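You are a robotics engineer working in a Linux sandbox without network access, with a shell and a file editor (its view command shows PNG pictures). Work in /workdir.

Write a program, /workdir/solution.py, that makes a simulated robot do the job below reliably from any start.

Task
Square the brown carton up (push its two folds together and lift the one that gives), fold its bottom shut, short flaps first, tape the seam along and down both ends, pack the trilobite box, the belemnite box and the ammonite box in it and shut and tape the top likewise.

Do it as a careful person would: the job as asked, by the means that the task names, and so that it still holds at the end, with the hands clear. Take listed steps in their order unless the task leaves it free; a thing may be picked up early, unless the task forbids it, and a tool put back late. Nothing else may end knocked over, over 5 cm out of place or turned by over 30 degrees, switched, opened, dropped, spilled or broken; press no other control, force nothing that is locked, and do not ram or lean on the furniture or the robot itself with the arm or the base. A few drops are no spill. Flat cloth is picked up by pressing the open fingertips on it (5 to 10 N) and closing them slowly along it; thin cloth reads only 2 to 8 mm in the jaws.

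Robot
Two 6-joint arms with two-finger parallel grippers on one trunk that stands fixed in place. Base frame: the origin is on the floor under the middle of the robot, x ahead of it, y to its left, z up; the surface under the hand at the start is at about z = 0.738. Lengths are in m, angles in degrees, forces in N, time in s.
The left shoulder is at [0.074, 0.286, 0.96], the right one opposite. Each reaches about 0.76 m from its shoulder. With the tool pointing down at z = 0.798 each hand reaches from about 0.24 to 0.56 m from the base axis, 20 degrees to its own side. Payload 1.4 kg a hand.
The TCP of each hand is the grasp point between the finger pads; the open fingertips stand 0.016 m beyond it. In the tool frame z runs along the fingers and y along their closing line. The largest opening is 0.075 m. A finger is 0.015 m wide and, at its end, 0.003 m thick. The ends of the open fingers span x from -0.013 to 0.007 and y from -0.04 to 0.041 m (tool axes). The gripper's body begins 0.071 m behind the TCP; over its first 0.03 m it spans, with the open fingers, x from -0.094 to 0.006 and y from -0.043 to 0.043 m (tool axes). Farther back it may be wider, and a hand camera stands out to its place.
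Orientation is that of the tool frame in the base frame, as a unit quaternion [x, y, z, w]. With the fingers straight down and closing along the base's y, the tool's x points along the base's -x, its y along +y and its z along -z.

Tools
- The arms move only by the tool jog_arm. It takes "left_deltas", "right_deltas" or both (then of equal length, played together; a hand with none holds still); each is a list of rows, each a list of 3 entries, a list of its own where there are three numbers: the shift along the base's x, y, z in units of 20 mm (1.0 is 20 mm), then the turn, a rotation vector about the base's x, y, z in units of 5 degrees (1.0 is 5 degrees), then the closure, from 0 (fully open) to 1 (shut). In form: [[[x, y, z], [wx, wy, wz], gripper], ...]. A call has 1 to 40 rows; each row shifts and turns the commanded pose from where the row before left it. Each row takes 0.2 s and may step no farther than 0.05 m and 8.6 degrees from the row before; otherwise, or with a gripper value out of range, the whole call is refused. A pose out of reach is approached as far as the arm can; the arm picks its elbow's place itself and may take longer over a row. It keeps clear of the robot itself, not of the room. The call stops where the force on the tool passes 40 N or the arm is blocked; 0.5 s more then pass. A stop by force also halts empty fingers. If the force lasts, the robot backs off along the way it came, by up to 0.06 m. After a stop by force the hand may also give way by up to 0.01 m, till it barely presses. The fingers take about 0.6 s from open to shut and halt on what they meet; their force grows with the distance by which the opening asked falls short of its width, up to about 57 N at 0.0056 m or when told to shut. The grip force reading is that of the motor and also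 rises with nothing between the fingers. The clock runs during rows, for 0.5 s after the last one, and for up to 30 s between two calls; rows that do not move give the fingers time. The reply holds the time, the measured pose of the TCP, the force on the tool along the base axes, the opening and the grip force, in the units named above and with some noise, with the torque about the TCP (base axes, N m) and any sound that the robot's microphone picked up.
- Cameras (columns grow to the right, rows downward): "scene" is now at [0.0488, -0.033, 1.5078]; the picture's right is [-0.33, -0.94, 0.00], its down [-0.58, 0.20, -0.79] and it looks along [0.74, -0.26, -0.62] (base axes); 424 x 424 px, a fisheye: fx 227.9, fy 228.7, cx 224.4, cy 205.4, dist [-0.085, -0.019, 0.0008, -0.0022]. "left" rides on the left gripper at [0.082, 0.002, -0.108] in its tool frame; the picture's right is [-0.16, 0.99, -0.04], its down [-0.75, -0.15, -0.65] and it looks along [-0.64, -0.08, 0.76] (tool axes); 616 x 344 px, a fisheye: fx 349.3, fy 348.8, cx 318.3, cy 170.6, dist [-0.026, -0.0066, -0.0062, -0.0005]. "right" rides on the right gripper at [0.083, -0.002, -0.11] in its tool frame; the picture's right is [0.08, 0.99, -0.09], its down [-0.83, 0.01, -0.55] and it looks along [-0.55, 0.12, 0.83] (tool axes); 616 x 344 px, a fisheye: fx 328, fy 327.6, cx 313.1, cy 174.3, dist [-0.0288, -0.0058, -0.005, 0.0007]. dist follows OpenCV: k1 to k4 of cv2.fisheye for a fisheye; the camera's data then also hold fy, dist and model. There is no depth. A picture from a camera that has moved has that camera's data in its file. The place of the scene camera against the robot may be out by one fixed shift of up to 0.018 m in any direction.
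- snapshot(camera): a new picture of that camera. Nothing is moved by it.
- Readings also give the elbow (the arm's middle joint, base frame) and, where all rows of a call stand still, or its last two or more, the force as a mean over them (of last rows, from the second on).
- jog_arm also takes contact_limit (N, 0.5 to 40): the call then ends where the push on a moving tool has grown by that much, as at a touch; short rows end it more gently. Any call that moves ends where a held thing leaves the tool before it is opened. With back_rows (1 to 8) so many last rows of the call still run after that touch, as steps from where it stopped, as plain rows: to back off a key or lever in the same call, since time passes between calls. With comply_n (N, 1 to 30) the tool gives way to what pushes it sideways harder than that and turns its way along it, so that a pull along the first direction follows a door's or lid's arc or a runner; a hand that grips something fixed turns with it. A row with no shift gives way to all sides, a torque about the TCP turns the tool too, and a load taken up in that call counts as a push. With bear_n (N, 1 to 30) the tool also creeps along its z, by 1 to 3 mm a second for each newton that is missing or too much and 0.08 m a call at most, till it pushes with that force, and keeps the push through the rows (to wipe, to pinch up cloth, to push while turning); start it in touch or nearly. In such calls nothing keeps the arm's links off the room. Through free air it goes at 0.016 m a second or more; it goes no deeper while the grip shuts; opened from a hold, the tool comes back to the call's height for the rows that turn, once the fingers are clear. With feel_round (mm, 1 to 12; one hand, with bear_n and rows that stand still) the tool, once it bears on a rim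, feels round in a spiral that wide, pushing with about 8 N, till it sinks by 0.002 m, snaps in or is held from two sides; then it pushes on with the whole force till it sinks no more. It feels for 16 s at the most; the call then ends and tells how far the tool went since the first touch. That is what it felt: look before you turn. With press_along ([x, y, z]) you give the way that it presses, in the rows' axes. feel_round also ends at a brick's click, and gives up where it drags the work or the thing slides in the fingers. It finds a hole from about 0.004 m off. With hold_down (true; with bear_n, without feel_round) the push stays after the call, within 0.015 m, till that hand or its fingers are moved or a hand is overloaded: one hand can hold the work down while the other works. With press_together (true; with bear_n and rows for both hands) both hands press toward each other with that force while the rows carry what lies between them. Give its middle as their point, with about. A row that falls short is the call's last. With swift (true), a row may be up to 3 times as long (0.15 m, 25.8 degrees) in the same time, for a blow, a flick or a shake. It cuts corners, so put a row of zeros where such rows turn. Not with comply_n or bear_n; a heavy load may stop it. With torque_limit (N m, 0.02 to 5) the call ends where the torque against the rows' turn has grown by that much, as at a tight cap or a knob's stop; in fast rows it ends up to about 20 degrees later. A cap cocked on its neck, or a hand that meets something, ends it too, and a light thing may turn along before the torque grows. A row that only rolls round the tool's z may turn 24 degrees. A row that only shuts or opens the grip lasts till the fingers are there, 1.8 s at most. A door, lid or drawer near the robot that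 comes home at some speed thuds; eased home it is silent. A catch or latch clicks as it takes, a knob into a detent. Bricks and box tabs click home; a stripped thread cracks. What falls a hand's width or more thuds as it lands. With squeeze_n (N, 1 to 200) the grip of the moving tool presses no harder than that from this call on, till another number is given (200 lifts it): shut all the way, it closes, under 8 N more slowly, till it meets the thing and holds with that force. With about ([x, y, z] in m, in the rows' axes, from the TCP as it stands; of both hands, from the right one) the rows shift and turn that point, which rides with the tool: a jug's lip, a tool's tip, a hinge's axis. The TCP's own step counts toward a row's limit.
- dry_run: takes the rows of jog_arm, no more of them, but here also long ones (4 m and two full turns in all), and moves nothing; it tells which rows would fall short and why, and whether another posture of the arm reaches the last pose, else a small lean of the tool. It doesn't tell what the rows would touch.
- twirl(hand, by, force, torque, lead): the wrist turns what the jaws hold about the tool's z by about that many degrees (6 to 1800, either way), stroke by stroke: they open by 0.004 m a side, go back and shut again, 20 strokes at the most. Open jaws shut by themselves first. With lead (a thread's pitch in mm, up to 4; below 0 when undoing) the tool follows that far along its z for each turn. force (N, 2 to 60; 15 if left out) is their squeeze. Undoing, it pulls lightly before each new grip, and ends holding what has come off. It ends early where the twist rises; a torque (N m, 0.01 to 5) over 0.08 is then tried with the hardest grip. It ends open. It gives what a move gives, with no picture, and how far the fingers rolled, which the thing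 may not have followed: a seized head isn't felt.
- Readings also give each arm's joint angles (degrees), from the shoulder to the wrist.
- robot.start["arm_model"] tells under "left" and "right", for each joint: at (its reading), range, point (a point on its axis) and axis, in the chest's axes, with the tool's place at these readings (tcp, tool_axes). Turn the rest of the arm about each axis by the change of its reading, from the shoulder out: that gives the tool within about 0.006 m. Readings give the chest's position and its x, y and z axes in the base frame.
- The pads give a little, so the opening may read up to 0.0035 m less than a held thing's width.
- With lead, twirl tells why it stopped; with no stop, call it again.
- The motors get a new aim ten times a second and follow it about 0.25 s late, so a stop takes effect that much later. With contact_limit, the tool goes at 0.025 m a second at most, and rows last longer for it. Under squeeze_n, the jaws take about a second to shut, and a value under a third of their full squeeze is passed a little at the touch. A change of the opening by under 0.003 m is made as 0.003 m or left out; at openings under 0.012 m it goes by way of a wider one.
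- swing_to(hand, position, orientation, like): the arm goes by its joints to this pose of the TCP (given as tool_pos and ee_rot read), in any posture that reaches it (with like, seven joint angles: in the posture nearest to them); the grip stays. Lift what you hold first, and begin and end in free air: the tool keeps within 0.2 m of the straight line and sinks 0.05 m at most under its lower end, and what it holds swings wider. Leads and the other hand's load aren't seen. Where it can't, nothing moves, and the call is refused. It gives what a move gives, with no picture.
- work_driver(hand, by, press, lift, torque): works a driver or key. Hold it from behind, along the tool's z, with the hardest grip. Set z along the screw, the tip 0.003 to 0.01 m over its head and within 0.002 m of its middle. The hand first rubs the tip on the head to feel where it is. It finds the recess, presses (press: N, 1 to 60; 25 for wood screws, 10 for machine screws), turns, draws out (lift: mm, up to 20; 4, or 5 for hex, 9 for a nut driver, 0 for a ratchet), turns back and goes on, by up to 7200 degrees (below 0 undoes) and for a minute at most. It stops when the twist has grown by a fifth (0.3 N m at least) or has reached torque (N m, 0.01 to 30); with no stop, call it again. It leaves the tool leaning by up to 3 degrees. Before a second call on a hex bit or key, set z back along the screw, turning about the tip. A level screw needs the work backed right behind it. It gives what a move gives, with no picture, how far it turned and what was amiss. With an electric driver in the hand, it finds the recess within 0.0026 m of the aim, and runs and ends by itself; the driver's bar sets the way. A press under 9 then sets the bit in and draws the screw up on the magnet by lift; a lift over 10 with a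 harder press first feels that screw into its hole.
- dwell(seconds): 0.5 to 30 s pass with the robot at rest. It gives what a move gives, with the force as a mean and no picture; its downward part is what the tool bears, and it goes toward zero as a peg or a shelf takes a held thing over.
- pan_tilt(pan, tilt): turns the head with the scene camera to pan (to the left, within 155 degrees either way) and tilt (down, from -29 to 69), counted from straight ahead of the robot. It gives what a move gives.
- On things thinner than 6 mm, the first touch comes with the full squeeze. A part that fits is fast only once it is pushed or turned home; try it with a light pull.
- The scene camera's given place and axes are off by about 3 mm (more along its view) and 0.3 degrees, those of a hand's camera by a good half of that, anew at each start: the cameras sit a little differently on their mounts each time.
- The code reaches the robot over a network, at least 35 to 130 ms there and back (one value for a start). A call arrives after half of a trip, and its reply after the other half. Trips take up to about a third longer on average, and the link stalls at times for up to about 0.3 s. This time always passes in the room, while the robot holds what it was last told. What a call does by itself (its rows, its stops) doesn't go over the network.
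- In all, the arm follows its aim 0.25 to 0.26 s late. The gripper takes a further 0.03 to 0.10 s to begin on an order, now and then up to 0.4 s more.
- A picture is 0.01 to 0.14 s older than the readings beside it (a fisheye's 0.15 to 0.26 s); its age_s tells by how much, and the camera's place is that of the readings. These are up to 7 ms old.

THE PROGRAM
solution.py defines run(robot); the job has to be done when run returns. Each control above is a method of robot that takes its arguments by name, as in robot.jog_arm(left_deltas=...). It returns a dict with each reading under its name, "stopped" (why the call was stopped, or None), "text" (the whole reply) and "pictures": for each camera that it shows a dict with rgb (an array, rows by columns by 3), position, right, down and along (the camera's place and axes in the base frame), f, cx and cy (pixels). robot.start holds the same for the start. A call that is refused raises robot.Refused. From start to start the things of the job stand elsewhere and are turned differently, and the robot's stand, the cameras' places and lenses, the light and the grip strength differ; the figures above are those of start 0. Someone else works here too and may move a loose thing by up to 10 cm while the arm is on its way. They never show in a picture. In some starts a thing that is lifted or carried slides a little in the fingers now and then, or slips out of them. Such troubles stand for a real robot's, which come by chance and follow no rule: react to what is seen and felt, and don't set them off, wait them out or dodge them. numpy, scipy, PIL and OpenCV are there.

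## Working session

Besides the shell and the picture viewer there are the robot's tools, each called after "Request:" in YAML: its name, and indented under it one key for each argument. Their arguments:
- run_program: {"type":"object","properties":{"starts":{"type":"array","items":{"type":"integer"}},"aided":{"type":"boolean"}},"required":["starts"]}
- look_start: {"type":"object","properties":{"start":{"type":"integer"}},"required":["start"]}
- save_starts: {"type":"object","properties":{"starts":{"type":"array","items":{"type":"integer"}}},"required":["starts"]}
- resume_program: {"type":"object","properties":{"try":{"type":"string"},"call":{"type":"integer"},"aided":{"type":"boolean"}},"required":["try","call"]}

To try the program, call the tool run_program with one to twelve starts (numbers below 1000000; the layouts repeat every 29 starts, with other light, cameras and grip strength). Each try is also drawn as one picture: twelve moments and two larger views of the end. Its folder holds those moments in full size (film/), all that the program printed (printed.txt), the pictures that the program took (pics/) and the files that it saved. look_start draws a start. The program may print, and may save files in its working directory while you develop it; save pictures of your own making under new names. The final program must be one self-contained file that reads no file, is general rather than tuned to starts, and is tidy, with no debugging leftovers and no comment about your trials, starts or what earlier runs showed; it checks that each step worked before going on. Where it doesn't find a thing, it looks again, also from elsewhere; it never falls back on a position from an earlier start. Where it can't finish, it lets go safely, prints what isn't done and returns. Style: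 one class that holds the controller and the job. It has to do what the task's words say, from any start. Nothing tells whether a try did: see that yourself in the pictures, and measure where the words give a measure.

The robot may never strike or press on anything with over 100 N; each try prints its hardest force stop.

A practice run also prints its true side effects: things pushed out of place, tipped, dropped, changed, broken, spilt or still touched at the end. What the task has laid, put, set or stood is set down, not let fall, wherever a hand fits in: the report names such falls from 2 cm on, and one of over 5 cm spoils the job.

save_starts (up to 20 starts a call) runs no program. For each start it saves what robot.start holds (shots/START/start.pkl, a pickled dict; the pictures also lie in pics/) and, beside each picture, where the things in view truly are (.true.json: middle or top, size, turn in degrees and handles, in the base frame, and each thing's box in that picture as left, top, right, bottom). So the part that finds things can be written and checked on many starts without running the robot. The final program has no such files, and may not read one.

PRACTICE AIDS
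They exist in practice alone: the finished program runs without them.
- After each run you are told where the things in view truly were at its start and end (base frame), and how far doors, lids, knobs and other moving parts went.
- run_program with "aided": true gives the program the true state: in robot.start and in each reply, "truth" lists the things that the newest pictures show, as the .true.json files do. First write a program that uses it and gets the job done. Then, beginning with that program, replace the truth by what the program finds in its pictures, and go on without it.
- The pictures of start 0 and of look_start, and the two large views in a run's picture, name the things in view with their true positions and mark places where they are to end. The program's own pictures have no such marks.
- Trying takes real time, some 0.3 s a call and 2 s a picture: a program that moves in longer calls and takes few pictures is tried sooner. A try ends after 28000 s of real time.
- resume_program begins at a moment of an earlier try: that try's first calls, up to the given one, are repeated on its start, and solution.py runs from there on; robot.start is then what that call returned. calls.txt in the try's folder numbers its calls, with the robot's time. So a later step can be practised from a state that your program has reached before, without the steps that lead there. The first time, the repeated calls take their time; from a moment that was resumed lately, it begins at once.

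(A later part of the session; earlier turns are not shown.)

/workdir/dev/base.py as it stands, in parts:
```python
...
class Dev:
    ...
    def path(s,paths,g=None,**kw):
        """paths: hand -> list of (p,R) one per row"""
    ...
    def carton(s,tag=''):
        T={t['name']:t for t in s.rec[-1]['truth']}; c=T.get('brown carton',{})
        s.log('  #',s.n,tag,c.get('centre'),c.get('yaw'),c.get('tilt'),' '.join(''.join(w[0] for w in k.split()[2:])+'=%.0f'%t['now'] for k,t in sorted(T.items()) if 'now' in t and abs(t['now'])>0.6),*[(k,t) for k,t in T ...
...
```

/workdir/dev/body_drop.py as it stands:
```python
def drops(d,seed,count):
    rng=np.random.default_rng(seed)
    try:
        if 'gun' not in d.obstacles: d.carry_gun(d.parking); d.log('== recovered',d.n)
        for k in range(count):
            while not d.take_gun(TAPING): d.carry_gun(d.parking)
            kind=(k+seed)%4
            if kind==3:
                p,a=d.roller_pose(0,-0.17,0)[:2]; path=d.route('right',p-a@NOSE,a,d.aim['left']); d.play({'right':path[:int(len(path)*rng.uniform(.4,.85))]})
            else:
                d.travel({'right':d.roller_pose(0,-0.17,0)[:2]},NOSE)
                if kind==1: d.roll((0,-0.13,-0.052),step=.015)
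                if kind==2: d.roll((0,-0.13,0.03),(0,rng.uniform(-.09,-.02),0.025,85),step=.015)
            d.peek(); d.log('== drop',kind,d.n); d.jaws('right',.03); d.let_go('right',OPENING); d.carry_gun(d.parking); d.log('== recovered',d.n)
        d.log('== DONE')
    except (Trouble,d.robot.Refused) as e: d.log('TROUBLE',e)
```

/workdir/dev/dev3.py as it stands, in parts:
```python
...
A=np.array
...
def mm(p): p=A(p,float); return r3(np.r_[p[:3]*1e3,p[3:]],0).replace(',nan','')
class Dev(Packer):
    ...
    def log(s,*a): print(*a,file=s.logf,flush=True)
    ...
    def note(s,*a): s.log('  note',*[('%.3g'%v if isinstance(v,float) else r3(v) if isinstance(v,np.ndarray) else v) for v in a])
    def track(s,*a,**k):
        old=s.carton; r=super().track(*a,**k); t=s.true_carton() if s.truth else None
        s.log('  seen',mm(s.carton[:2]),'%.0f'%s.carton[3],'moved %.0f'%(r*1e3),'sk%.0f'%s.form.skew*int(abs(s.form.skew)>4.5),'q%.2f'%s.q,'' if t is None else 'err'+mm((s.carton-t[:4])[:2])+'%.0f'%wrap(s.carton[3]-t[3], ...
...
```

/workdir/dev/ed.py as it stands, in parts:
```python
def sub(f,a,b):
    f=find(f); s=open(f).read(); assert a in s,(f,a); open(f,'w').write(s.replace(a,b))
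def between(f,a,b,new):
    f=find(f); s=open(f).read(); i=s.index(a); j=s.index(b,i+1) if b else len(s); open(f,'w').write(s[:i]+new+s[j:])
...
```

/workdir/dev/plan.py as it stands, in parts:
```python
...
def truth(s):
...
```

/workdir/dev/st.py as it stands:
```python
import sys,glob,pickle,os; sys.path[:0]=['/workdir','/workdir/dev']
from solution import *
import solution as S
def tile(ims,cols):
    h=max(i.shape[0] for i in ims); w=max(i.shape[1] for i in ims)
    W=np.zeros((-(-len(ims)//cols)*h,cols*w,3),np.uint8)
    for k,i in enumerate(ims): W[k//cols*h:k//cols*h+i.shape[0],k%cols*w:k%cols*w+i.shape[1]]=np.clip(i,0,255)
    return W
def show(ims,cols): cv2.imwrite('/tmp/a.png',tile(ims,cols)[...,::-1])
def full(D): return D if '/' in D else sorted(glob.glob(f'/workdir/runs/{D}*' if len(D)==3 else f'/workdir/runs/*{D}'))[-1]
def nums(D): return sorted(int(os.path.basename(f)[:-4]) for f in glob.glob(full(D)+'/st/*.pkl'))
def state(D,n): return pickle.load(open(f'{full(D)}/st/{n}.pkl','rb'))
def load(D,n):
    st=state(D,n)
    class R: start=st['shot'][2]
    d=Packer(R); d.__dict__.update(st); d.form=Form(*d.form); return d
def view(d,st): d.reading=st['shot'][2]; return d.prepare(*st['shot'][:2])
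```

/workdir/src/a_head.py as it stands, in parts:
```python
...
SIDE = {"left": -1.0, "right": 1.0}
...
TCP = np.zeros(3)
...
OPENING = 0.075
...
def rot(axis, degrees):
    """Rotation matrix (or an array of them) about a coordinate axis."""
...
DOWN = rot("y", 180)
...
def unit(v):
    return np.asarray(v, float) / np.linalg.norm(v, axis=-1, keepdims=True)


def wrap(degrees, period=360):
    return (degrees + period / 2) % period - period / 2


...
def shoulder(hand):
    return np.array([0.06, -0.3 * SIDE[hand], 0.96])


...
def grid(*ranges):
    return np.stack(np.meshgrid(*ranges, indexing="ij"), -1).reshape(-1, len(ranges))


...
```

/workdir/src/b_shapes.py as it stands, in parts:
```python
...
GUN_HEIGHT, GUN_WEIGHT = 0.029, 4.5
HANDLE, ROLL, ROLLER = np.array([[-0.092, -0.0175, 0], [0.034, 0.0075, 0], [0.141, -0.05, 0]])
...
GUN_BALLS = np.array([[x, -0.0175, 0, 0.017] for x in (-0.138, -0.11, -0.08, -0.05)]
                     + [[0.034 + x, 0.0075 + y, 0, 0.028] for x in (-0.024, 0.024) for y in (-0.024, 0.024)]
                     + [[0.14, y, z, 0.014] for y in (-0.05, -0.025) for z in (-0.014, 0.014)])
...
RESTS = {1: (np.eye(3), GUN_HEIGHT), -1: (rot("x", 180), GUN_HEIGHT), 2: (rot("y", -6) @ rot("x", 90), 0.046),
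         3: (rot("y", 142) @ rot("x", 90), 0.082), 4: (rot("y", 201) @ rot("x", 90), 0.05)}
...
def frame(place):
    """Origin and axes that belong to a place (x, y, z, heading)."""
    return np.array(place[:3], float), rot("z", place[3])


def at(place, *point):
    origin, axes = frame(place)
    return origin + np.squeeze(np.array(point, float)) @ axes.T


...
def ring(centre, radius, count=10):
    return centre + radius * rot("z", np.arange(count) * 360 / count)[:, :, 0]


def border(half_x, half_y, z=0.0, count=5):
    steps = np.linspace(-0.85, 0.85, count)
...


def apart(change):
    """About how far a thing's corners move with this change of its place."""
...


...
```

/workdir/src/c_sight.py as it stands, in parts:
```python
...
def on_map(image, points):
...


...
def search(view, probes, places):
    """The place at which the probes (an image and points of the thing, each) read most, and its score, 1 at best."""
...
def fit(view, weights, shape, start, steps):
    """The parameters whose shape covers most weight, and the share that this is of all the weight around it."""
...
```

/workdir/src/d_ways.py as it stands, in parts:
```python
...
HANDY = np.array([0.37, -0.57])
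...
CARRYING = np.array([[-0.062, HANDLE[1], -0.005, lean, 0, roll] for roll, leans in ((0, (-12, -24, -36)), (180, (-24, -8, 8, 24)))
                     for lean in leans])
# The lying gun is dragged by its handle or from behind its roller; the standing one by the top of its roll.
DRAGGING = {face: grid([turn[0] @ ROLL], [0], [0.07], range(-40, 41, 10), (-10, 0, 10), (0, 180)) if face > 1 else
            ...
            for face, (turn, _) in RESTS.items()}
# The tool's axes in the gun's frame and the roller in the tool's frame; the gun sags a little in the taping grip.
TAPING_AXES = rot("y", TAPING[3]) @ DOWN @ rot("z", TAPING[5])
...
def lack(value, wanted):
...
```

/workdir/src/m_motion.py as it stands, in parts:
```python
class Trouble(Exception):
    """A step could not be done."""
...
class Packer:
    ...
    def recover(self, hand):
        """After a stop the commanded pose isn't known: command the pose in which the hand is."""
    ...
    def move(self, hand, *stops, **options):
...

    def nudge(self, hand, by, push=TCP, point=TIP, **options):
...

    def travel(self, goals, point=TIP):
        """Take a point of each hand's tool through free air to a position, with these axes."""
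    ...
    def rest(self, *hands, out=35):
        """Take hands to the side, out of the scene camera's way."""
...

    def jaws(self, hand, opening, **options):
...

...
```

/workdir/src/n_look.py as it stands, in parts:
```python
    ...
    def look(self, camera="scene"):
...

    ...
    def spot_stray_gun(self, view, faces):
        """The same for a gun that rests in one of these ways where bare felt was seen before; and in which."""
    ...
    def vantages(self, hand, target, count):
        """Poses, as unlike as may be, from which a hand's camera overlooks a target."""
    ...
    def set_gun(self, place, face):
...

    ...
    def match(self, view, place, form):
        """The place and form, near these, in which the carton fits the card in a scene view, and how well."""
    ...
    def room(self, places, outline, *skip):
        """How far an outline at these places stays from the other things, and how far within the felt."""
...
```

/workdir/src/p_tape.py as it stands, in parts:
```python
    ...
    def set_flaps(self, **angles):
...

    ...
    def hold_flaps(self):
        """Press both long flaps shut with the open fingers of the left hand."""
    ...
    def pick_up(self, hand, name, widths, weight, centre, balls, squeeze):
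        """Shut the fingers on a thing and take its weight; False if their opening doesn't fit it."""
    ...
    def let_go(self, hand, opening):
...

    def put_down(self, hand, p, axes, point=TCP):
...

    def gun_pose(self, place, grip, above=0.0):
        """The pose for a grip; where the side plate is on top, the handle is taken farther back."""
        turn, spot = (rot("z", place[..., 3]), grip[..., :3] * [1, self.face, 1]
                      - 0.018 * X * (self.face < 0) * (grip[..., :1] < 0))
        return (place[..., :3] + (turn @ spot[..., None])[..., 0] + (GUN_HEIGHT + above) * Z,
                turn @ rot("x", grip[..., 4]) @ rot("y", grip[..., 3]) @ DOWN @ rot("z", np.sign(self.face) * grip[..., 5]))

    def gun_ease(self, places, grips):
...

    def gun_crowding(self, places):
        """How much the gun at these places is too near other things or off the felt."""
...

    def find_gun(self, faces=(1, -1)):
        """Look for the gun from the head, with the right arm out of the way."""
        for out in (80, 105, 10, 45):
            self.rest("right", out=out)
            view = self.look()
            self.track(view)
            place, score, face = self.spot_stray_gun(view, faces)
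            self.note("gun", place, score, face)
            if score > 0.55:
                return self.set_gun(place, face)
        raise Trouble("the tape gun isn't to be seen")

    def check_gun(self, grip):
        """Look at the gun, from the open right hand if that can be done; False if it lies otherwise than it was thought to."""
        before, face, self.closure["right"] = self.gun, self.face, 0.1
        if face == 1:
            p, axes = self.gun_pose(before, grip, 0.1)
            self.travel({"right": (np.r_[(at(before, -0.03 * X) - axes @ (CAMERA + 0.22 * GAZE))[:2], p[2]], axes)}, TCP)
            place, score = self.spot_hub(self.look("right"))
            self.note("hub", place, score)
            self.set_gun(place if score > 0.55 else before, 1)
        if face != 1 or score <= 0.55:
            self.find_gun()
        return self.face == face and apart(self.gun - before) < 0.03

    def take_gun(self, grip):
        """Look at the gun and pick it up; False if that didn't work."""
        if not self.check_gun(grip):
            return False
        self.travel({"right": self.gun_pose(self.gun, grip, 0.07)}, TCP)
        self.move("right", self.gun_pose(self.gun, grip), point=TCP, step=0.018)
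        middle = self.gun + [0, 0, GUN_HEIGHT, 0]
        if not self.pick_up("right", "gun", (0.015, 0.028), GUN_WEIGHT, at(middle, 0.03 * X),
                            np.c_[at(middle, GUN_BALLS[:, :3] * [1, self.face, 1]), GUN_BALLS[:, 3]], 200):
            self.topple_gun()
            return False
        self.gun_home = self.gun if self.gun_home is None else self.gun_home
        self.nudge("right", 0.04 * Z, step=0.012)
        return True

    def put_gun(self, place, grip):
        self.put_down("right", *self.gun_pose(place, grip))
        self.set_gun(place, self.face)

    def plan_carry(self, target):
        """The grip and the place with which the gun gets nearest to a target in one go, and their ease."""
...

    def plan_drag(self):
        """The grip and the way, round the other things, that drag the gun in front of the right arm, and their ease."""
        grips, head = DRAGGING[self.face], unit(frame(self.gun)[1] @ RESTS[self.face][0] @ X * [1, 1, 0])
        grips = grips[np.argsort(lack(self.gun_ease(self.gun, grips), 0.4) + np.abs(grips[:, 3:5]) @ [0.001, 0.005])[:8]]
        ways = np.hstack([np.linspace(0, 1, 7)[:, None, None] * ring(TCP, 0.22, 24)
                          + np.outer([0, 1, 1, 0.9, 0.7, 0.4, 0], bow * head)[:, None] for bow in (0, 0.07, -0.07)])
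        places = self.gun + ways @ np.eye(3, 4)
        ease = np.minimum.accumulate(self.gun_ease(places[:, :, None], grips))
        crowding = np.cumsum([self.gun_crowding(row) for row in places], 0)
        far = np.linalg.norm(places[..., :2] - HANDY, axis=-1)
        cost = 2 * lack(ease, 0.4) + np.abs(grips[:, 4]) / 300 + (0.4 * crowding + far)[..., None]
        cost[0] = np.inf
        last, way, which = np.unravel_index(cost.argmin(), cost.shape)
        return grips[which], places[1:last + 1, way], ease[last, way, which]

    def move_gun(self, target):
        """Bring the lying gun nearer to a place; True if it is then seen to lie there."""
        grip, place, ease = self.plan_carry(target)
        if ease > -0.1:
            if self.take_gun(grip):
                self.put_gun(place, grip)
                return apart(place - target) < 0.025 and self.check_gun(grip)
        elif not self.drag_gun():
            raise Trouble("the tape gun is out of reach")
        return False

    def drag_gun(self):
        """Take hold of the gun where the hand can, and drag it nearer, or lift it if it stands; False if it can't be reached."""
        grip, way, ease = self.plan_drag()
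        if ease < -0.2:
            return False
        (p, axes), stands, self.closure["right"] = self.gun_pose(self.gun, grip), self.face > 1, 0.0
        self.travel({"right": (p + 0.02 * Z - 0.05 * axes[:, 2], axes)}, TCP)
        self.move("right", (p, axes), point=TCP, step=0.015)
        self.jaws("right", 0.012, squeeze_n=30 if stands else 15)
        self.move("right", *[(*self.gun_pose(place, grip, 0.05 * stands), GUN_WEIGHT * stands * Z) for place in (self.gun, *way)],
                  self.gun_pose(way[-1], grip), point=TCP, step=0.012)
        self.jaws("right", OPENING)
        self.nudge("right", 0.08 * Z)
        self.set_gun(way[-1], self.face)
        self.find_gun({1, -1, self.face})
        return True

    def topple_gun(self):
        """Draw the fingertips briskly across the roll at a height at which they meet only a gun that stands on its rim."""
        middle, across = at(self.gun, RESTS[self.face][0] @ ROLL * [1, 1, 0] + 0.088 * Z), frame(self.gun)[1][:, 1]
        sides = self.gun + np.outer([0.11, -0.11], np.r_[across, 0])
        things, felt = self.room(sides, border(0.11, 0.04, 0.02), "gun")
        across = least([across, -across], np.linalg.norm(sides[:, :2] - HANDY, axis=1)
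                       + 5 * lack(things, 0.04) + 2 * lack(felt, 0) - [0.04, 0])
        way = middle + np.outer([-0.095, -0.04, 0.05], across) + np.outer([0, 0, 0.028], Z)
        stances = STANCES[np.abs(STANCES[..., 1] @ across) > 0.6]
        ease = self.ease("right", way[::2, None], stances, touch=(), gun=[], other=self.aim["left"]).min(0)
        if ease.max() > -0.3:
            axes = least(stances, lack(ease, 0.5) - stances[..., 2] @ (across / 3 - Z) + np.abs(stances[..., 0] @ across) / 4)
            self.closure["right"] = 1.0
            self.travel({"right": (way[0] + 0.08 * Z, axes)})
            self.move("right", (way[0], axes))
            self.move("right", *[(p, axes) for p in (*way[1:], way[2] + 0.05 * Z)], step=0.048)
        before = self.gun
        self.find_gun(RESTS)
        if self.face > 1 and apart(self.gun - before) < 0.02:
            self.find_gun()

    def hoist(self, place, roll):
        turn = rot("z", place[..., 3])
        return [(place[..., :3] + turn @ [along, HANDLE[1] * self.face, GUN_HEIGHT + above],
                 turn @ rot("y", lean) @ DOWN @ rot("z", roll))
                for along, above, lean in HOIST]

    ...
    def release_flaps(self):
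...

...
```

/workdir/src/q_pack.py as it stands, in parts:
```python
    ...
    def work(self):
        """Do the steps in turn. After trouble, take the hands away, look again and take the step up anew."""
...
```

View /tmp/a.png

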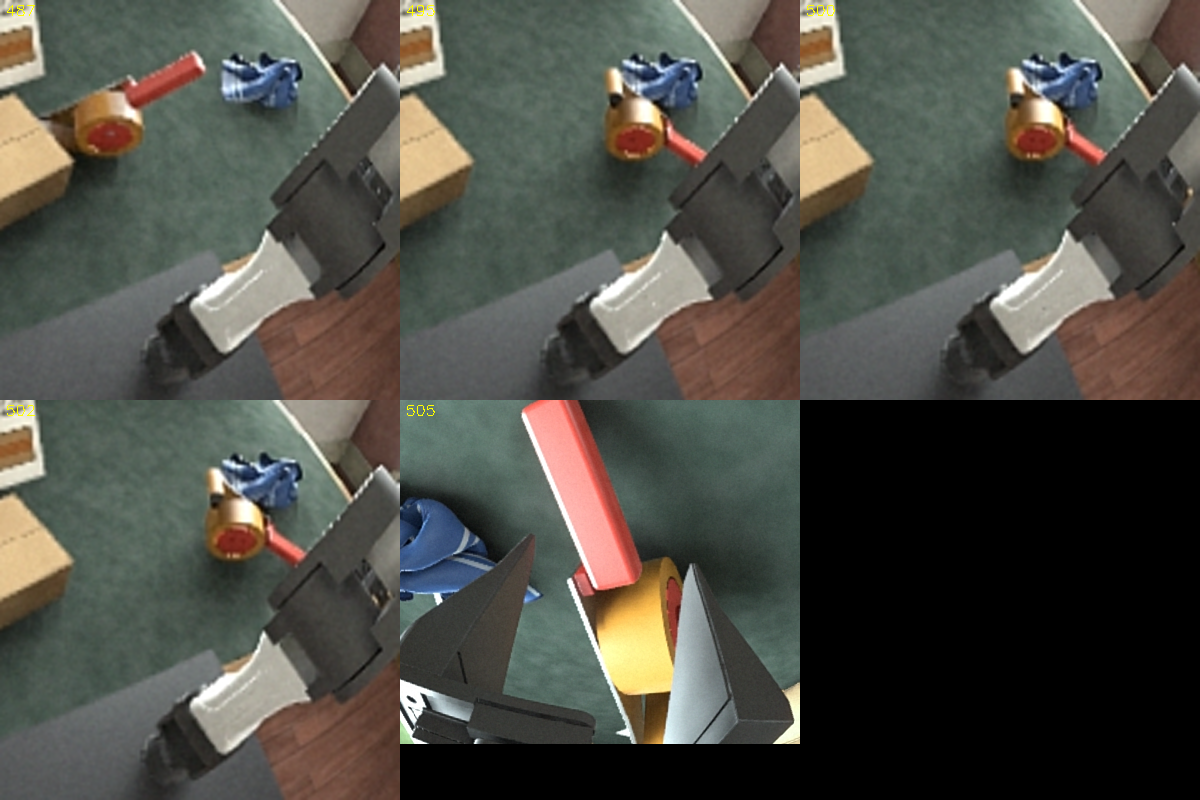

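```bash
cd /workdir
sed -n '/^def classify/,/^def [a-bd-z]/p;/^def silhouette/,/^def [a-rt-z]/p' src/c_sight.py | head -70; grep -n "self.bare\|self.backdrop" src/*.py; cat > dev/gunset.py <<'E'
from st import *
import re
out=[]
for D in sorted(glob.glob('/workdir/runs/*')):
    if int(os.path.basename(D)[:3])<97 or not os.path.exists(D+'/log.txt'): continue
    L=open(D+'/log.txt',errors='ignore').read().split('\n'); last=None
    for i,l in enumerate(L):
        if 'note gun' in l:
            n=[int(m[1]) for k in L[max(0,i-6):i] if (m:=re.match(r'  # (\d+) scene',k))]
            if not n: continue
            st=state(D,n[-1]); t=st['truth'].get('red tape gun')
            if not t or t['n']!=n[-1]: continue
            key=np.r_[np.array(t['centre'])*100,t['yaw']/5]
            if last is not None and np.abs(key-last).max()<1: continue
            last=key; out.append((os.path.basename(D),n[-1],t['centre'],t['yaw'],t.get('tilt',0)))
pickle.dump(out,open('/tmp/gunset.pkl','wb')); print(len(out),sum(o[4]>30 and o[4]<150 for o in out),sum(o[4]>150 for o in out)); print(t)
E
dev/py dev/gunset.py; nproc
```

```text
def silhouette(view, boxes, corner=0, zoom=1, shape=None):
    mask = np.zeros(shape or view["rgb"].shape[:2], np.uint8)
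    for outline in project(view,
                           np.array([centre + (CORNERS * half) @ axes.T for centre, axes, half in boxes]).reshape(-1, 8, 3)):
        hull = cv2.convexHull(np.round(((outline - corner + 0.5) * zoom - 0.5) * 16).astype(np.int32))
        cv2.fillConvexPoly(mask, hull, 1, cv2.LINE_8, 4)
    return mask


def classify(view, table, brown, felt):
def classify(view, table, brown, felt):
    """Add to a view how much each pixel looks like felt, card, red plastic or glare, from 0 to 1."""
    rgb = view["rgb"] + 8
    spots = project(view, grid(np.arange(0.25, 0.62, 0.01), np.arange(-0.7, 0.3, 0.01), [table]))
    colours = sample(np.log(cv2.blur(rgb, (3, 3))), np.vstack([view["middle"], spots[sample(view["clear"], spots) > 0.99]]))
    if felt is None:
        redness = colours @ [1.2, -1, 0]
        felt = np.median(colours[redness <= np.percentile(redness, 25)], 0)
    for _ in range(3):
        off = colours - felt
        felt = np.median([felt, *colours[(np.ptp(off, axis=1) < 0.12) & (np.abs(off.mean(1)) < 0.4)]], 0)
    tint = np.log(cv2.GaussianBlur(rgb, (0, 0), 0.6)) - felt
    warmth = rgb[..., 0] - 1.2 * np.exp(felt[0] - felt[2]) * rgb[..., 2]
    view["green"], view["tint"], off = felt, tint, tint
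    for _ in range(4):
        view["felt"] = ramp(np.linalg.norm(np.diff(off), axis=-1), 0.2, 0.1) * ramp(np.abs(off.mean(-1)), 0.7, 0.45)
        weight = (view["felt"] * view["clear"])[..., None] * np.ones(3, np.float32)
        off = tint - cv2.blur(tint * weight, (31, 31)) / (cv2.blur(weight, (31, 31)) + 0.1)
    view["card"] = spread(ramp(tint[..., 0] - tint[..., 2], 0.6 * brown, 0.75 * brown),
                          3) * ramp(warmth / np.maximum(spread(warmth, 3), 5), 0.15, 0.85)
    view["red"] = ramp(np.log(rgb[..., 0] * rgb[..., 1:].min(-1) / rgb[..., 1] ** 2), 0.08, 0.24)
    view["glare"] = ramp(rgb.min(-1), 195, 225)


def paint(tint, name):
src/m_motion.py:22:        self.carton = self.gun = self.green = self.felt = self.bare = self.backdrop = None
src/n_look.py:80:        free = self.bare * view["clear"] * (1 - spread(others, 9))
src/n_look.py:227:        self.backdrop = spread((view["card"] > 0.3) * (1 - movable), 7)
src/n_look.py:231:        self.bare = 1 - spread(cv2.medianBlur((fixed > 0).astype(np.uint8), 3), 3)
src/n_look.py:270:        weights = np.minimum(2 * view["card"] - 1, 1 - self.backdrop) * view["clear"] * (1 - others)
18 4 6
{'name': 'red tape gun', 'centre': [0.323, -0.677, 0.795], 'size': [0.307, 0.125, 0.058], 'yaw': 58.0, 'tilt': 90, 'foot_top_z': [0.681, 0.908], 'handles': [[0.273, -0.756, 0.777]], 'n': 574}
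2
```

```bash
cd /workdir && sed -n '/def pick_up/,/def gun_pose/p' src/p_tape.py; sed -n '/^def project/,/^def sample/p;/^def on_map/,/^def /p' src/c_sight.py | head -50; sed -n '/def take_stock/,/def survey/p' src/n_look.py; cat dev/ed.py; tail -n 22 dev/dev3.py | cut -c1-260; grep -n "^STANCES" -A3 src/*.py
```

```text
    def pick_up(self, hand, name, widths, weight, centre, balls, squeeze):
        """Shut the fingers on a thing and take its weight; False if their opening doesn't fit it."""
        opening, (p, axes) = self.width(hand), self.aimed(hand)
        if self.miss(hand)[2] < 0.015:
            self.settle(hand, tries=2)
            self.jaws(hand, 0, squeeze_n=squeeze)
        if not widths[0] < self.width(hand) < widths[1]:
            self.jaws(hand, opening)
            self.nudge(hand, 0.08 * Z)
            return False
        self.load[hand], self.cargo[hand] = (weight, (centre - p) @ axes), np.c_[(balls[:, :3] - p) @ axes, balls[:, 3]]
        self.taken[hand] = name, self.width(hand), (p, axes)
        del self.obstacles[name]
        return True

    def let_go(self, hand, opening):
        self.load[hand], self.cargo[hand] = (0.0, TCP), ()
        del self.taken[hand]
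        self.nudge(hand, TCP)
        self.jaws(hand, opening)

    def put_down(self, hand, p, axes, point=TCP):
        self.travel({hand: (p + 0.04 * Z, axes)}, point)
        self.move(hand, (p, axes), point=point, step=0.008)
        self.let_go(hand, 0.066)
        self.nudge(hand, 0.09 * Z)

    def gun_pose(self, place, grip, above=0.0):
def project(view, points):
    q = (points - view["position"]) @ view["axes"]
    radius = np.hypot(q[..., 0], q[..., 1]) + 1e-9
    angle = np.arctan2(radius, q[..., 2])
    bent = angle * np.polyval(view["lens"], np.minimum(angle, 1.2) ** 2)
    return q[..., :2] * (bent / radius)[..., None] * view["focus"] + view["middle"]


def ground(view, pixels, z):
    """Where the rays through these pixels reach the height z."""
    m = (pixels - view["middle"]) / view["focus"]
    angle = bent = np.linalg.norm(m, axis=-1, keepdims=True) + 1e-9
    for _ in range(8):
        angle = bent / np.polyval(view["lens"], np.minimum(angle, 1.2) ** 2)
    rays = np.concatenate([m * np.sin(angle) / bent, np.cos(angle)], -1) @ view["axes"].T
    return view["position"] + rays * ((z - view["position"][2]) / rays[..., 2])[..., None]


def sample(image, pixels):
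def on_map(image, points):
    return sample(image, (points[..., 1::-1] - MAP[0, 0, 1::-1]) / CELL)


def spread(image, size):
    def take_stock(self, view):
        """Note where the things and the free felt are; False if something isn't seen."""
        place, score = self.spot_flat(view)
        gun, gun_score = self.spot_gun(view)
        boxes = self.spot_boxes(view, np.array([0.45, 0.0, self.table + BOARD_HEIGHT + BOX_HEIGHT]), 0.45, 0.0015)
        if score < 0 or gun_score < 0.4 or len(boxes) < len(SPECIMENS):
            return False
        red, self.light, blue = np.median(sample(view["tint"], project(view, at(place, border(0.08, 0.12)))), 0)
        self.brown, self.green = red - blue, view["green"]
        classify(view, self.table, self.brown, self.green)
        self.set_carton(place)
        self.set_gun(gun, 1)
        for name, lid in boxes.items():
            self.set_box(name, lid)
        self.obstacles.update(table=placed([0, 0, self.table, 0], TABLE), board=placed(self.spot_board(view), BOARD))
        self.obstacles["leaflet"] = placed(self.spot_leaflet(view)[0], LEAFLET)
        self.obstacles["clutter"] = self.spot_clutter(view)
        movable = spread(silhouette(view, self.obstacles["carton"] + self.obstacles["gun"]
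                                    + placed(gun, [([0.11, -0.03, 0.03], np.eye(3), [0.045, 0.03, 0.03])])), 7)
        self.backdrop = spread((view["card"] > 0.3) * (1 - movable), 7)
        pixels = np.indices(movable.shape)[::-1].transpose(1, 2, 0)
        fixed = ((view["felt"] < 0.2) * view["clear"] * (1 - movable)
                 + (on_map(self.table_top(view), ground(view, pixels, self.table)) < 1))
        self.bare = 1 - spread(cv2.medianBlur((fixed > 0).astype(np.uint8), 3), 3)
        felt = sample(np.maximum(view["felt"] * view["clear"], movable), project(view, MAP + self.table * Z)) > 0.2
        felt = cv2.medianBlur(felt.astype(np.uint8), 5)
        self.felt = (cv2.distanceTransform(felt, cv2.DIST_L2, 5) - cv2.distanceTransform(1 - felt, cv2.DIST_L2, 5)) * CELL
        return True

    def survey(self):
def sub(f,a,b):
    f=find(f); s=open(f).read(); assert a in s,(f,a); open(f,'w').write(s.replace(a,b))
def between(f,a,b,new):
    f=find(f); s=open(f).read(); i=s.index(a); j=s.index(b,i+1) if b else len(s); open(f,'w').write(s[:i]+new+s[j:])
def find(f):
    import glob; return f if '/' in f else glob.glob(f'/workdir/src/{f}*')[0]
def add(f,new): open(find(f),'a').write(new)
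    def change(s):
        T=s.truth
        if 'brown carton' not in T: return ''
        now={'C':mm(s.true_carton()),**{''.join(w[0] for w in k.split()[2:]):'%.0f'%(t['now']+1e-3) for k,t in T.items() if 'now' in t and 'back wall' not in k and 'right wall' not in k}}
        now.update({k.split()[-1][:3] if 'box' not in k else k[:3]:mm(np.r_[t['centre'],t.get('yaw',0),t.get('tilt',0)]) for k,t in T.items() if 'brown' not in k and 'centre' in t})
        now={k:v.replace('-0','0') for k,v in now.items()}; old=getattr(s,'shown',now); s.shown=now
        return ''.join(f' {k}={v}' for k,v in now.items() if old.get(k,v)!=v)
def traced(*names):
    def short(v):
        if isinstance(v,tuple) and len(v)==4 and isinstance(v[2],list): v=(v[0],v[1],v[2][0],v[3])
        if isinstance(v,dict): return '{'+' '.join(f'{k[:4]}:{short(x)}' for k,x in v.items())+'}' if 'rgb' not in v else 'view'
        if isinstance(v,np.ndarray): return mm(v) if v.ndim==1 and len(v)>2 else 'z'+r3(v[:,2],2)+'x'+r3(v[:,0],2) if v.shape==(3,3) else r3(v) if v.size<3 else '..'
        if isinstance(v,(tuple,list)): return '('+' '.join(map(short,v[:6]))+')'
        return '%.3g'%v if isinstance(v,(float,np.floating)) else str(v)[:12]
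    for name in names:
        def make(name):
            def wrapped(s,*a,**k):
                t=time.process_time(); r=getattr(Packer,name)(s,*a,**k); t=time.process_time()-t
                s.log('!',name,short(r),'%.1fs'%t if t>.5 else ''); return r
            return wrapped
        setattr(Dev,name,make(name))
traced('lay_strip','plan_box','plan_stand','plan_long','plan_short','is_open','prise','choose_spot','flat_place','plan_carry','plan_drag')
src/a_head.py:153:STANCES = np.array([rot("z", way) @ rot("y", lean) @ rot("z", roll - way) @ DOWN for lean in range(0, 91, 8)
src/a_head.py-154-                    for way in np.arange(0, 360, 360 / int(1 + 40 * np.sin(np.radians(lean))))
src/a_head.py-155-                    for roll in range(0, 360, 15)])
src/a_head.py-156-
```

```bash
cd /workdir && cp -r src /tmp/src_115 && cat > /tmp/e.py <<'E'
from ed import *
between('d_','# The lying gun is dragged','# The tool\'s axes in the gun','''# A lying gun that can't be carried is dragged by its handle or from behind its roller.
DRAGGING = np.vstack([grid((-0.07, -0.125), [HANDLE[1]], [0.006], (-56, -40, -24, -8), range(-24, 25, 12), [0]),
                      grid((-0.07, -0.125), [HANDLE[1]], [0.006], (-24, -8, 8, 24, 33), range(-24, 25, 12), [180]),
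                      grid([0.125], [-0.042], [0.02], range(-8, 57, 16), range(-24, 25, 12), (15, 195))])
# Or it is raked nearer: which of its balls, from how far behind, with which heading and lean of the hand.
RAKING = grid(range(len(GUN_BALLS)), (0.035, 0.05, 0.065), range(-120, 31, 15), (10, 25, 35, 45))
''')
sub('p_','''grip[..., :3] * [1, self.face, 1]
''','''grip[..., :3] * [1, np.sign(self.face), 1]
''')
between('p_','    def find_gun','    def check_gun','''    def find_gun(self):
        """Look for the gun from the head, with the right arm out of the way, and then from the right hand."""
        for out in (105, 80, 10, 45):
            self.rest("right", out=out)
            view = self.look()
            self.track(view)
            place, score, face = self.spot_stray_gun(view, RESTS)
            self.note("gun", place, score, face)
            if score > 0.55:
                self.set_gun(place, face)
                self.closure["right"] = 0.0
                self.travel({"right": self.vantages("right", place[:3], 1)[0]}, TCP)
                self.look("right")
                return
        raise Trouble("the tape gun isn't to be seen")

''')
sub('p_','''            self.topple_gun()
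            return False''','''            self.find_gun()
            return False''')
sub('p_','''    def put_down(self, hand, p, axes, point=TCP):''','''    def put_down(self, hand, p, axes, point=TCP, away=Z):''')
sub('p_','''        self.let_go(hand, 0.066)
        self.nudge(hand, 0.09 * Z)''','''        self.let_go(hand, 0.066)
        self.nudge(hand, 0.09 * away)''')
between('p_','    def plan_drag','    def hoist','''    def move_gun(self, target):
        """Bring the lying gun nearer to a place; True if it is then seen to lie there."""
        grip, place, ease = self.plan_carry(target)
        if ease > -0.1:
            if self.take_gun(grip):
                self.put_gun(place, grip)
                return apart(place - target) < 0.025 and self.check_gun(grip)
        elif not (self.drag_gun(0.5) or self.rake_gun() or self.drag_gun(-0.2)):
            raise Trouble("the tape gun is out of reach")
        return False

    def easiest(self, grips):
        return grips[np.argsort(lack(self.gun_ease(self.gun, grips), 0.6) + np.abs(grips[:, 3:5]) @ [0.001, 0.005])[:8]]

    def reach_gun(self, grip):
        """Bring the open fingers round the gun."""
        (p, axes), self.closure["right"] = self.gun_pose(self.gun, grip), 0.0
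        self.travel({"right": (p + 0.02 * Z - 0.05 * axes[:, 2], axes)}, TCP)
        self.move("right", (p, axes), point=TCP, step=0.015)

    def trail(self, ways):
        """The places that the gun comes to as it trails behind its roller along these ways."""
        rollers, middles = at(self.gun, ROLLER * [1, self.face, 1]) + ways, [self.gun[:3] + ways[0]]
        for roller in rollers[1:]:
            middles.append(roller + unit(middles[-1] - roller) * np.linalg.norm(ROLLER))
        bearings = np.degrees(np.arctan2(*(rollers - middles).T[1::-1]).T)
        return np.dstack([middles, self.gun[3] + bearings - bearings[0]])

    def plan_drag(self):
        """The grip and the way, round the other things, that drag the gun in front of the right arm, and their ease."""
        grips, head = self.easiest(DRAGGING), frame(self.gun)[1][:, 0]
        ways = np.hstack([np.linspace(0, 1, 7)[:, None, None] * ring(TCP, 0.22, 24)
                          + np.outer([0, 1, 1, 0.9, 0.7, 0.4, 0], bow * head)[:, None] for bow in (0, 0.07, -0.07)])
        places = self.gun + ways @ np.eye(3, 4)
        ease = np.minimum.accumulate(self.gun_ease(places[:, :, None], grips))
        held, trailed = (0.4 * np.cumsum([self.gun_crowding(row) for row in way], 0)
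                         + np.linalg.norm(way[..., :2] - HANDY, axis=-1) for way in (places, self.trail(ways)))
        cost = 2 * lack(ease, 0.6) + np.abs(grips[:, 4]) / 300 + np.where(grips[:, 0] < 0, held[..., None], trailed[..., None])
        cost[0] = np.inf
        last, way, which = np.unravel_index(cost.argmin(), cost.shape)
        return grips[which], places[1:last + 1, way], ease[last, way, which]

    def drag_gun(self, least_ease):
        """Take hold of the lying gun where the hand can, and drag it nearer; False if that isn't easy enough."""
        grip, way, ease = self.plan_drag()
        if ease < least_ease:
            return False
        self.reach_gun(grip)
        self.jaws("right", 0.012, squeeze_n=15)
        self.move("right", *[self.gun_pose(place, grip) for place in way], point=TCP, step=0.012)
        self.jaws("right", OPENING)
        self.nudge("right", 0.08 * Z)
        self.set_gun(way[-1], self.face)
        self.find_gun()
        return True

    def rake_gun(self):
        """Set the shut fingertips down behind a part of the gun and draw it nearer; False if no part can be reached."""
        (turn, height), headings = RESTS[self.face], rot("z", RAKING[:, 2])
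        parts = at(self.gun, GUN_BALLS[RAKING[:, 0].astype(int), :3] * [1, 1, 0] @ turn.T + (height - 0.01) * Z)
        starts, pulls = parts + RAKING[:, 1:2] * headings[..., 0], -0.12 * headings[..., 0]
        stances = headings @ rot("y", -RAKING[:, 3]) @ DOWN
        ease = np.minimum(self.ease("right", np.array([starts, starts + 0.07 * Z]), stances, touch=("table", "clutter")).min(0),
                          self.ease("right", parts + pulls, stances, touch=("table", "clutter"), gun=[]))
        best = np.argmin(lack(ease, 0.6) + RAKING[:, 1] + RAKING[:, 3] / 200 + RAKING[:, 0] / 200
                         + np.linalg.norm(self.gun[:2] + pulls[:, :2] - HANDY, axis=1))
        self.note("rake", RAKING[best], ease[best])
        if ease[best] < -0.1:
            return False
        axes, end, self.closure["right"] = stances[best], parts[best] + pulls[best], 1.0
        self.travel({"right": (starts[best] + 0.07 * Z, axes)})
        self.move("right", (starts[best], axes), (end, axes), (end - pulls[best] / 6 + 0.08 * Z, axes), step=0.015)
        self.set_gun(self.gun + np.r_[pulls[best], 0], self.face)
        self.find_gun()
        return True

    def plan_laying(self):
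        """A grip on the top of the standing gun's roll, the place and the tilted grip that lay it down, and their ease."""
        turn = RESTS[self.face][0]
        grips = self.easiest(grid([turn[0] @ ROLL], [0], [0.068], range(-40, 41, 10), range(-20, 21, 10), (0, 180)))
        tilted = grips * [1, 0, 0, 1, 0, 1] + np.array([[[0, 0, 0.056, 0, tilt, 0]] for tilt in (-50, 50)])
        places = self.places(0.04, range(0, 360, 20), HANDY, 0.1)
        things, felt = self.room(places, np.vstack([border(0.15, 0.07, 0.02), [0.02 * Z]]), "gun")
        ease = np.minimum(self.gun_ease(self.gun, grips), self.gun_ease(places[:, None, None], tilted))
        cost = (2 * lack(ease, 0.5) + np.abs(grips[:, 3:5]) @ [0.002, 0.01] + [[0], [0.3]]
                + (8 * lack(things, 0.04) + 8 * lack(felt, 0.02) - 0.2 * rot("z", places[:, 3])[:, 0] @ turn[:, 0])[:, None, None])
        where, side, which = np.unravel_index(cost.argmin(), cost.shape)
        return grips[which], places[where], tilted[side, which], ease[where, side, which]

    def lay_gun(self):
        """Lift a gun that stands on its rim by its roll, and lay it down; False if it can't be reached."""
        grip, place, tilted, ease = self.plan_laying()
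        if ease < -0.1:
            return False
        self.reach_gun(grip)
        if self.grip_gun((0.04, 0.066)):
            p, axes = self.gun_pose(place, tilted)
            self.put_down("right", p, axes, away=-axes[:, 2])
            self.set_gun(place, 1)
        self.find_gun()
        return True

''')
between('p_','    def take_gun','    def put_gun','''    def grip_gun(self, widths):
        """Shut the fingers on the gun and lift it; False if their opening doesn't fit."""
        turn, height = RESTS[self.face]
        middle = self.gun + [0, 0, height, 0]
        if not self.pick_up("right", "gun", widths, GUN_WEIGHT, at(middle, 0.03 * turn[:, 0]),
                            np.c_[at(middle, GUN_BALLS[:, :3] @ turn.T), GUN_BALLS[:, 3]], 200):
            return False
        self.gun_home = self.gun if self.gun_home is None else self.gun_home
        self.nudge("right", 0.04 * Z, step=0.012)
        return True

    def take_gun(self, grip):
        """Look at the gun and pick it up; False if that didn't work."""
        if self.check_gun(grip):
            self.travel({"right": self.gun_pose(self.gun, grip, 0.07)}, TCP)
            self.move("right", self.gun_pose(self.gun, grip), point=TCP, step=0.018)
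            if self.grip_gun((0.015, 0.028)):
                return True
            self.find_gun()
        return False

''')
sub('p_','''                    self.find_gun(RESTS)
                elif self.face > 1:
                    if np.linalg.norm(self.gun[:2] - HANDY) > 0.1:
                        self.drag_gun()
                    self.topple_gun()
''','''                    self.find_gun()
                elif self.face > 1:
                    if not (self.lay_gun() or self.rake_gun()):
                        raise Trouble("the tape gun is out of reach")
''')
sub('dev/dev3.py',"'plan_drag')","'plan_drag','plan_laying')")
E
dev/py /tmp/e.py; grep -n "find_gun\|topple" src/*.py | grep -v p_tape; grep -n -A2 "^def unit" src/a_head.py
cat >> dev/dev3.py <<'E'
def true_gun(t,table):
    c,h=A(t['centre']),A(t['handles'][0]); best=None
    for f in ([1] if t.get('tilt',0)<45 else [-1] if t['tilt']>135 else [2,3,4]):
        turn,height=RESTS[f]; v=turn@HANDLE; yaw=np.degrees(np.arctan2(*(h-c)[1::-1])-np.arctan2(v[1],v[0])) if f>1 else t['yaw']
        e=abs(c[2]-table-height)+abs((h-c)[2]-v[2])
        if best is None or e<best[0]: best=e,np.r_[c[:2],table,yaw],f
    return best[1],best[2],best[0]
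def _find_gun(s):
    Packer.find_gun(s); t=s.truth.get('red tape gun')
    if t:
        p,f,e=true_gun(t,s.table); d=np.r_[(s.gun-p)[:3],wrap(s.gun[3]-p[3])]; bad=f!=s.face or apart(d)>.03
        s.log('  note found',mm(s.gun),s.face,'err',mm(d),'WRONG true %d'%f if bad else '','ODD %.3f'%e if e>.015 else '')
        if bad and getattr(s,'cheat',False): s.set_gun(p,f)
Dev.find_gun=_find_gun
E
(cat dev/body_drop.py; cat <<E
def run(robot):
    d=Dev(robot,'113_start500008',411); d.cheat=True
    for h in SIDE: d.recover(h)
    d.closure['right']=0.0
    del d.obstacles['gun']; d.track(); d.release_flaps(); d.set_flaps(near=50,far=50); d.rest('right'); d.hold_flaps(); drops(d,1,10)
E
) | dev/mk2.sh; cat > /tmp/t.py <<'E'
from st import *
import time
d=load('106_start2919',420)
class Stop(Exception): pass
def tr(*a,**k): raise Stop
d.travel=tr; d.note=print
for g,f in(([.597,-.547,114],1),([.623,-.508,156],1),([.696,-.52,138],1),([.684,-.552,76],-1),([.608,-.619,284],4),([.53,-.636,285],4),([.424,-.443,260],3),([.6,-.65,240],4),([.4,-.6,20],2)):
    d.set_gun(np.array([g[0],g[1],d.table,g[2]]),f); t=time.time(); print(g,f)
    r=d.plan_drag() if f<2 else d.plan_laying(); print('  ',*[np.round(x[-1] if np.ndim(x)==2 else x,2) for x in r],round(time.time()-t,1))
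    try: d.rake_gun()
    except Stop: pass
E
dev/py -c "import numpy as np; np.set_printoptions(suppress=True); exec(open('/tmp/t.py').read())"
```

```text
60:def unit(v):
61-    return np.asarray(v, float) / np.linalg.norm(v, axis=-1, keepdims=True)
62-
[0.597, -0.547, 114] 1
   [ -0.07  -0.02   0.01  33.   -24.   180.  ] [  0.38  -0.55   0.75 114.  ] 0.09 0.5
rake [  5.      0.065 -45.     35.   ] -0.29364667247533877
[0.623, -0.508, 156] 1
   [  0.12  -0.04   0.02   8.     0.   195.  ] [  0.53  -0.5    0.75 156.  ] 0.74 0.5
rake [ 8.    0.05 30.   25.  ] 0.5826407779879913
[0.696, -0.52, 138] 1
   [  0.12  -0.04   0.02  56.   -24.    15.  ] [  0.61  -0.47   0.75 138.  ] -5.54 0.3
rake [ 10.      0.035 -75.     35.   ] -1.766687309834854
[0.684, -0.552, 76] -1
   [  0.12  -0.04   0.02  -8.   -24.   195.  ] [ 0.64 -0.65  0.75 76.  ] -6.47 0.3
rake [  6.      0.035 -15.     45.   ] -5.594490796367945
[0.608, -0.619, 284] 4
   [ -0.03   0.     0.07 -30.    20.     0.  ] [ 0.39 -0.55  0.75 40.  ] [ -0.03   0.     0.06 -30.   -50.     0.  ] 0.75 0.4
rake [  8.      0.065 -30.     45.   ] 0.7913885590625835
[0.53, -0.636, 285] 4
   [ -0.03   0.     0.07 -30.     0.     0.  ] [  0.39  -0.51   0.75 320.  ] [ -0.03   0.     0.06 -30.   -50.     0.  ] 0.68 0.4
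rake [  8.      0.065 -15.     35.   ] 1.0
[0.424, -0.443, 260] 3
   [ -0.02   0.     0.07  10.     0.   180.  ] [  0.39  -0.51   0.75 140.  ] [ -0.02   0.     0.06  10.   -50.   180.  ] 1.0 0.4
rake [ 3.    0.05 30.   10.  ] 0.8686789979744778
[0.6, -0.65, 240] 4
   [ -0.03   0.     0.07 -10.    20.     0.  ] [  0.39  -0.51   0.75 160.  ] [ -0.03   0.     0.06 -10.   -50.     0.  ] -7.53 0.4
rake [  7.      0.035 -15.     45.   ] -3.0574429460480887
[0.4, -0.6, 20] 2
   [  0.03   0.     0.07 -10.     0.     0.  ] [ 0.39 -0.59  0.75  0.  ] [  0.03   0.     0.06 -10.   -50.     0.  ] 0.56 0.4
rake [  1.      0.035 -75.     10.   ] 0.6058045060535553
```

```bash
cd /workdir && cat > dev/t_reach.py <<'E'
from st import *
import re
rng=np.random.default_rng(1); res=[]
class Stop(Exception): pass
def rake(d):
    def note(*a): raise Stop(a[2])
    d.note=note
    try: d.rake_gun()
    except Stop as e: return e.args[0]
H=HANDLE[1]
for D in sorted(glob.glob('/workdir/runs/106_*')+glob.glob('/workdir/runs/111_*')):
    m=re.search(r'== 13 .* call (\d+)',open(D+'/log.txt').read())
    if not m: continue
    d=load(D,[n for n in nums(D) if n>=int(m[1])][0]); k=0; print(D[-2:],d.carton[:2].round(2),end=' ')
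    while k<30:
        face=rng.choice([1,-1,4]); gun=np.array([rng.normal(.56,.09)+d.carton[0]-.44,rng.normal(-.57,.06)+d.carton[1]+.21,d.table,rng.normal(115,45) if face<2 else rng.normal(275,25)]); d.set_gun(gun,face)
        th,fe=d.room(gun[None],GUN_BALLS[:,:3]@RESTS[face][0].T*[1,1,0]+.02*Z,'gun')
        if th[0]<-0.005 or on_map(d.felt+1,gun[None,:3])[0]-1<0.0: continue
        k+=1; res.append([face,max(d.gun_ease(gun,CARRYING).max(),d.gun_ease(gun,DRAGGING).max()) if face<2 else d.gun_ease(gun,grid([-.03],[0],[.068],range(-40,41,10),range(-20,21,10),(0,180))).max(),rake(d),np.linalg.norm(gun[:2]-shoulder('right')[:2])])
res=np.array(res); print()
for sel in(res[:,0]<2,res[:,0]>1):
    r=res[sel]; print(len(r),'grip',(r[:,1]>-.15).mean(),'either',(r[:,1:3].max(1)>-.15).mean()); print(np.sort(r[r[:,1:3].max(1)<=-.15,-1]).round(2))
E
time dev/py dev/t_reach.py
```

```text
00 [ 0.42 -0.28] 05 [ 0.41 -0.23] 06 [ 0.42 -0.27] 07 [ 0.47 -0.19] 09 [ 0.45 -0.21] 16 [ 0.38 -0.21] 19 [ 0.42 -0.22] 21 [ 0.45 -0.21] 17 [ 0.45 -0.22] 18 [ 0.48 -0.2 ] 20 [ 0.45 -0.2 ] 22 [ 0.46 -0.26] 23 [ 0.46 -0.2 ] 24 [ 0.45 -0.19] 25 [ 0.45 -0.2 ] 26 [ 0.46 -0.22] 27 [ 0.46 -0.2 ] 28 [ 0.45 -0.21] 
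372 grip 0.946236559139785 either 0.946236559139785
[0.61 0.63 0.64 0.67 0.67 0.67 0.68 0.69 0.7  0.7  0.72 0.72 0.73 0.73
 0.74 0.74 0.75 0.76 0.77 0.8 ]
168 grip 0.7619047619047619 either 0.7797619047619048
[0.61 0.62 0.63 0.65 0.65 0.65 0.66 0.66 0.66 0.66 0.66 0.67 0.67 0.67
 0.67 0.67 0.68 0.68 0.69 0.69 0.69 0.7  0.7  0.7  0.7  0.71 0.71 0.71
 0.72 0.72 0.72 0.73 0.75 0.76 0.78 0.8  0.8 ]
real	1m44.692s
user	1m38.263s
sys	0m6.253s
```

```bash
cd /workdir && cat > /tmp/e.py <<'E'
from ed import *
between('d_','# Or it is raked','# The tool\'s axes in the gun','')
between('p_','    def rake_gun','    def plan_laying','')
sub('p_','''        elif not (self.drag_gun(0.5) or self.rake_gun() or self.drag_gun(-0.2)):
            raise Trouble("the tape gun is out of reach")
''','''        else:
            self.drag_gun()
''')
sub('p_','''    def drag_gun(self, least_ease):
        """Take hold of the lying gun where the hand can, and drag it nearer; False if that isn't easy enough."""
        grip, way, ease = self.plan_drag()
        if ease < least_ease:
            return False
        self.reach_gun(grip)
''','''    def drag_gun(self):
        """Take hold of the lying gun where the hand can, and drag it nearer."""
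        grip, way, ease = self.plan_drag()
        self.reach_gun(grip, ease)
''')
sub('p_','''        self.set_gun(way[-1], self.face)
        self.find_gun()
        return True
''','''        self.set_gun(way[-1], self.face)
        self.find_gun()
''')
sub('p_','''and lay it down; False if it can't be reached."""
        grip, place, tilted, ease = self.plan_laying()
        if ease < -0.1:
            return False
        self.reach_gun(grip)
''','''and lay it down."""
        grip, place, tilted, ease = self.plan_laying()
        self.reach_gun(grip, ease)
''')
sub('p_','''            self.set_gun(place, 1)
        self.find_gun()
        return True
''','''            self.set_gun(place, 1)
        self.find_gun()
''')
sub('p_','''    def reach_gun(self, grip):
        """Bring the open fingers round the gun."""
''','''    def reach_gun(self, grip, ease):
        """Bring the open fingers round the gun."""
        if ease < -0.4:
            raise Trouble("the tape gun is out of reach")
''')
sub('p_','''                    if not (self.lay_gun() or self.rake_gun()):
                        raise Trouble("the tape gun is out of reach")
''','''                    self.lay_gun()
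''')
E
dev/py /tmp/e.py; dev/re; cat > dev/gl <<'E'
#!/bin/bash
# gun log of a run
grep -E '^==|TROUBLE|note found|note hub|^! plan_(drag|lay)|STOP|MARGIN|lea=|(reach_gun<|jaws<|drag_gun<|put_down<).*gun=' /workdir/runs/$1*/log.txt | sed -E 's/ q\[[^]]*\]//; s/NEAR ..r:gun.: -[0-9]+.//; s/([0-9]\.[0-9]{2})[0-9]+/\1/g; s/_gun//g; s/  +/ /g; s/\b0\././g; s/ t[0-9]+ / /; s/ r \[[^]]*\]//; s/note //' | grep -v "let_go\|turn_over\|hub.* \.9\|pick_up e.* w2[123] \|put_down<put\|^== recovered" | cut -c1-120
E
```

```text
(no output)
```

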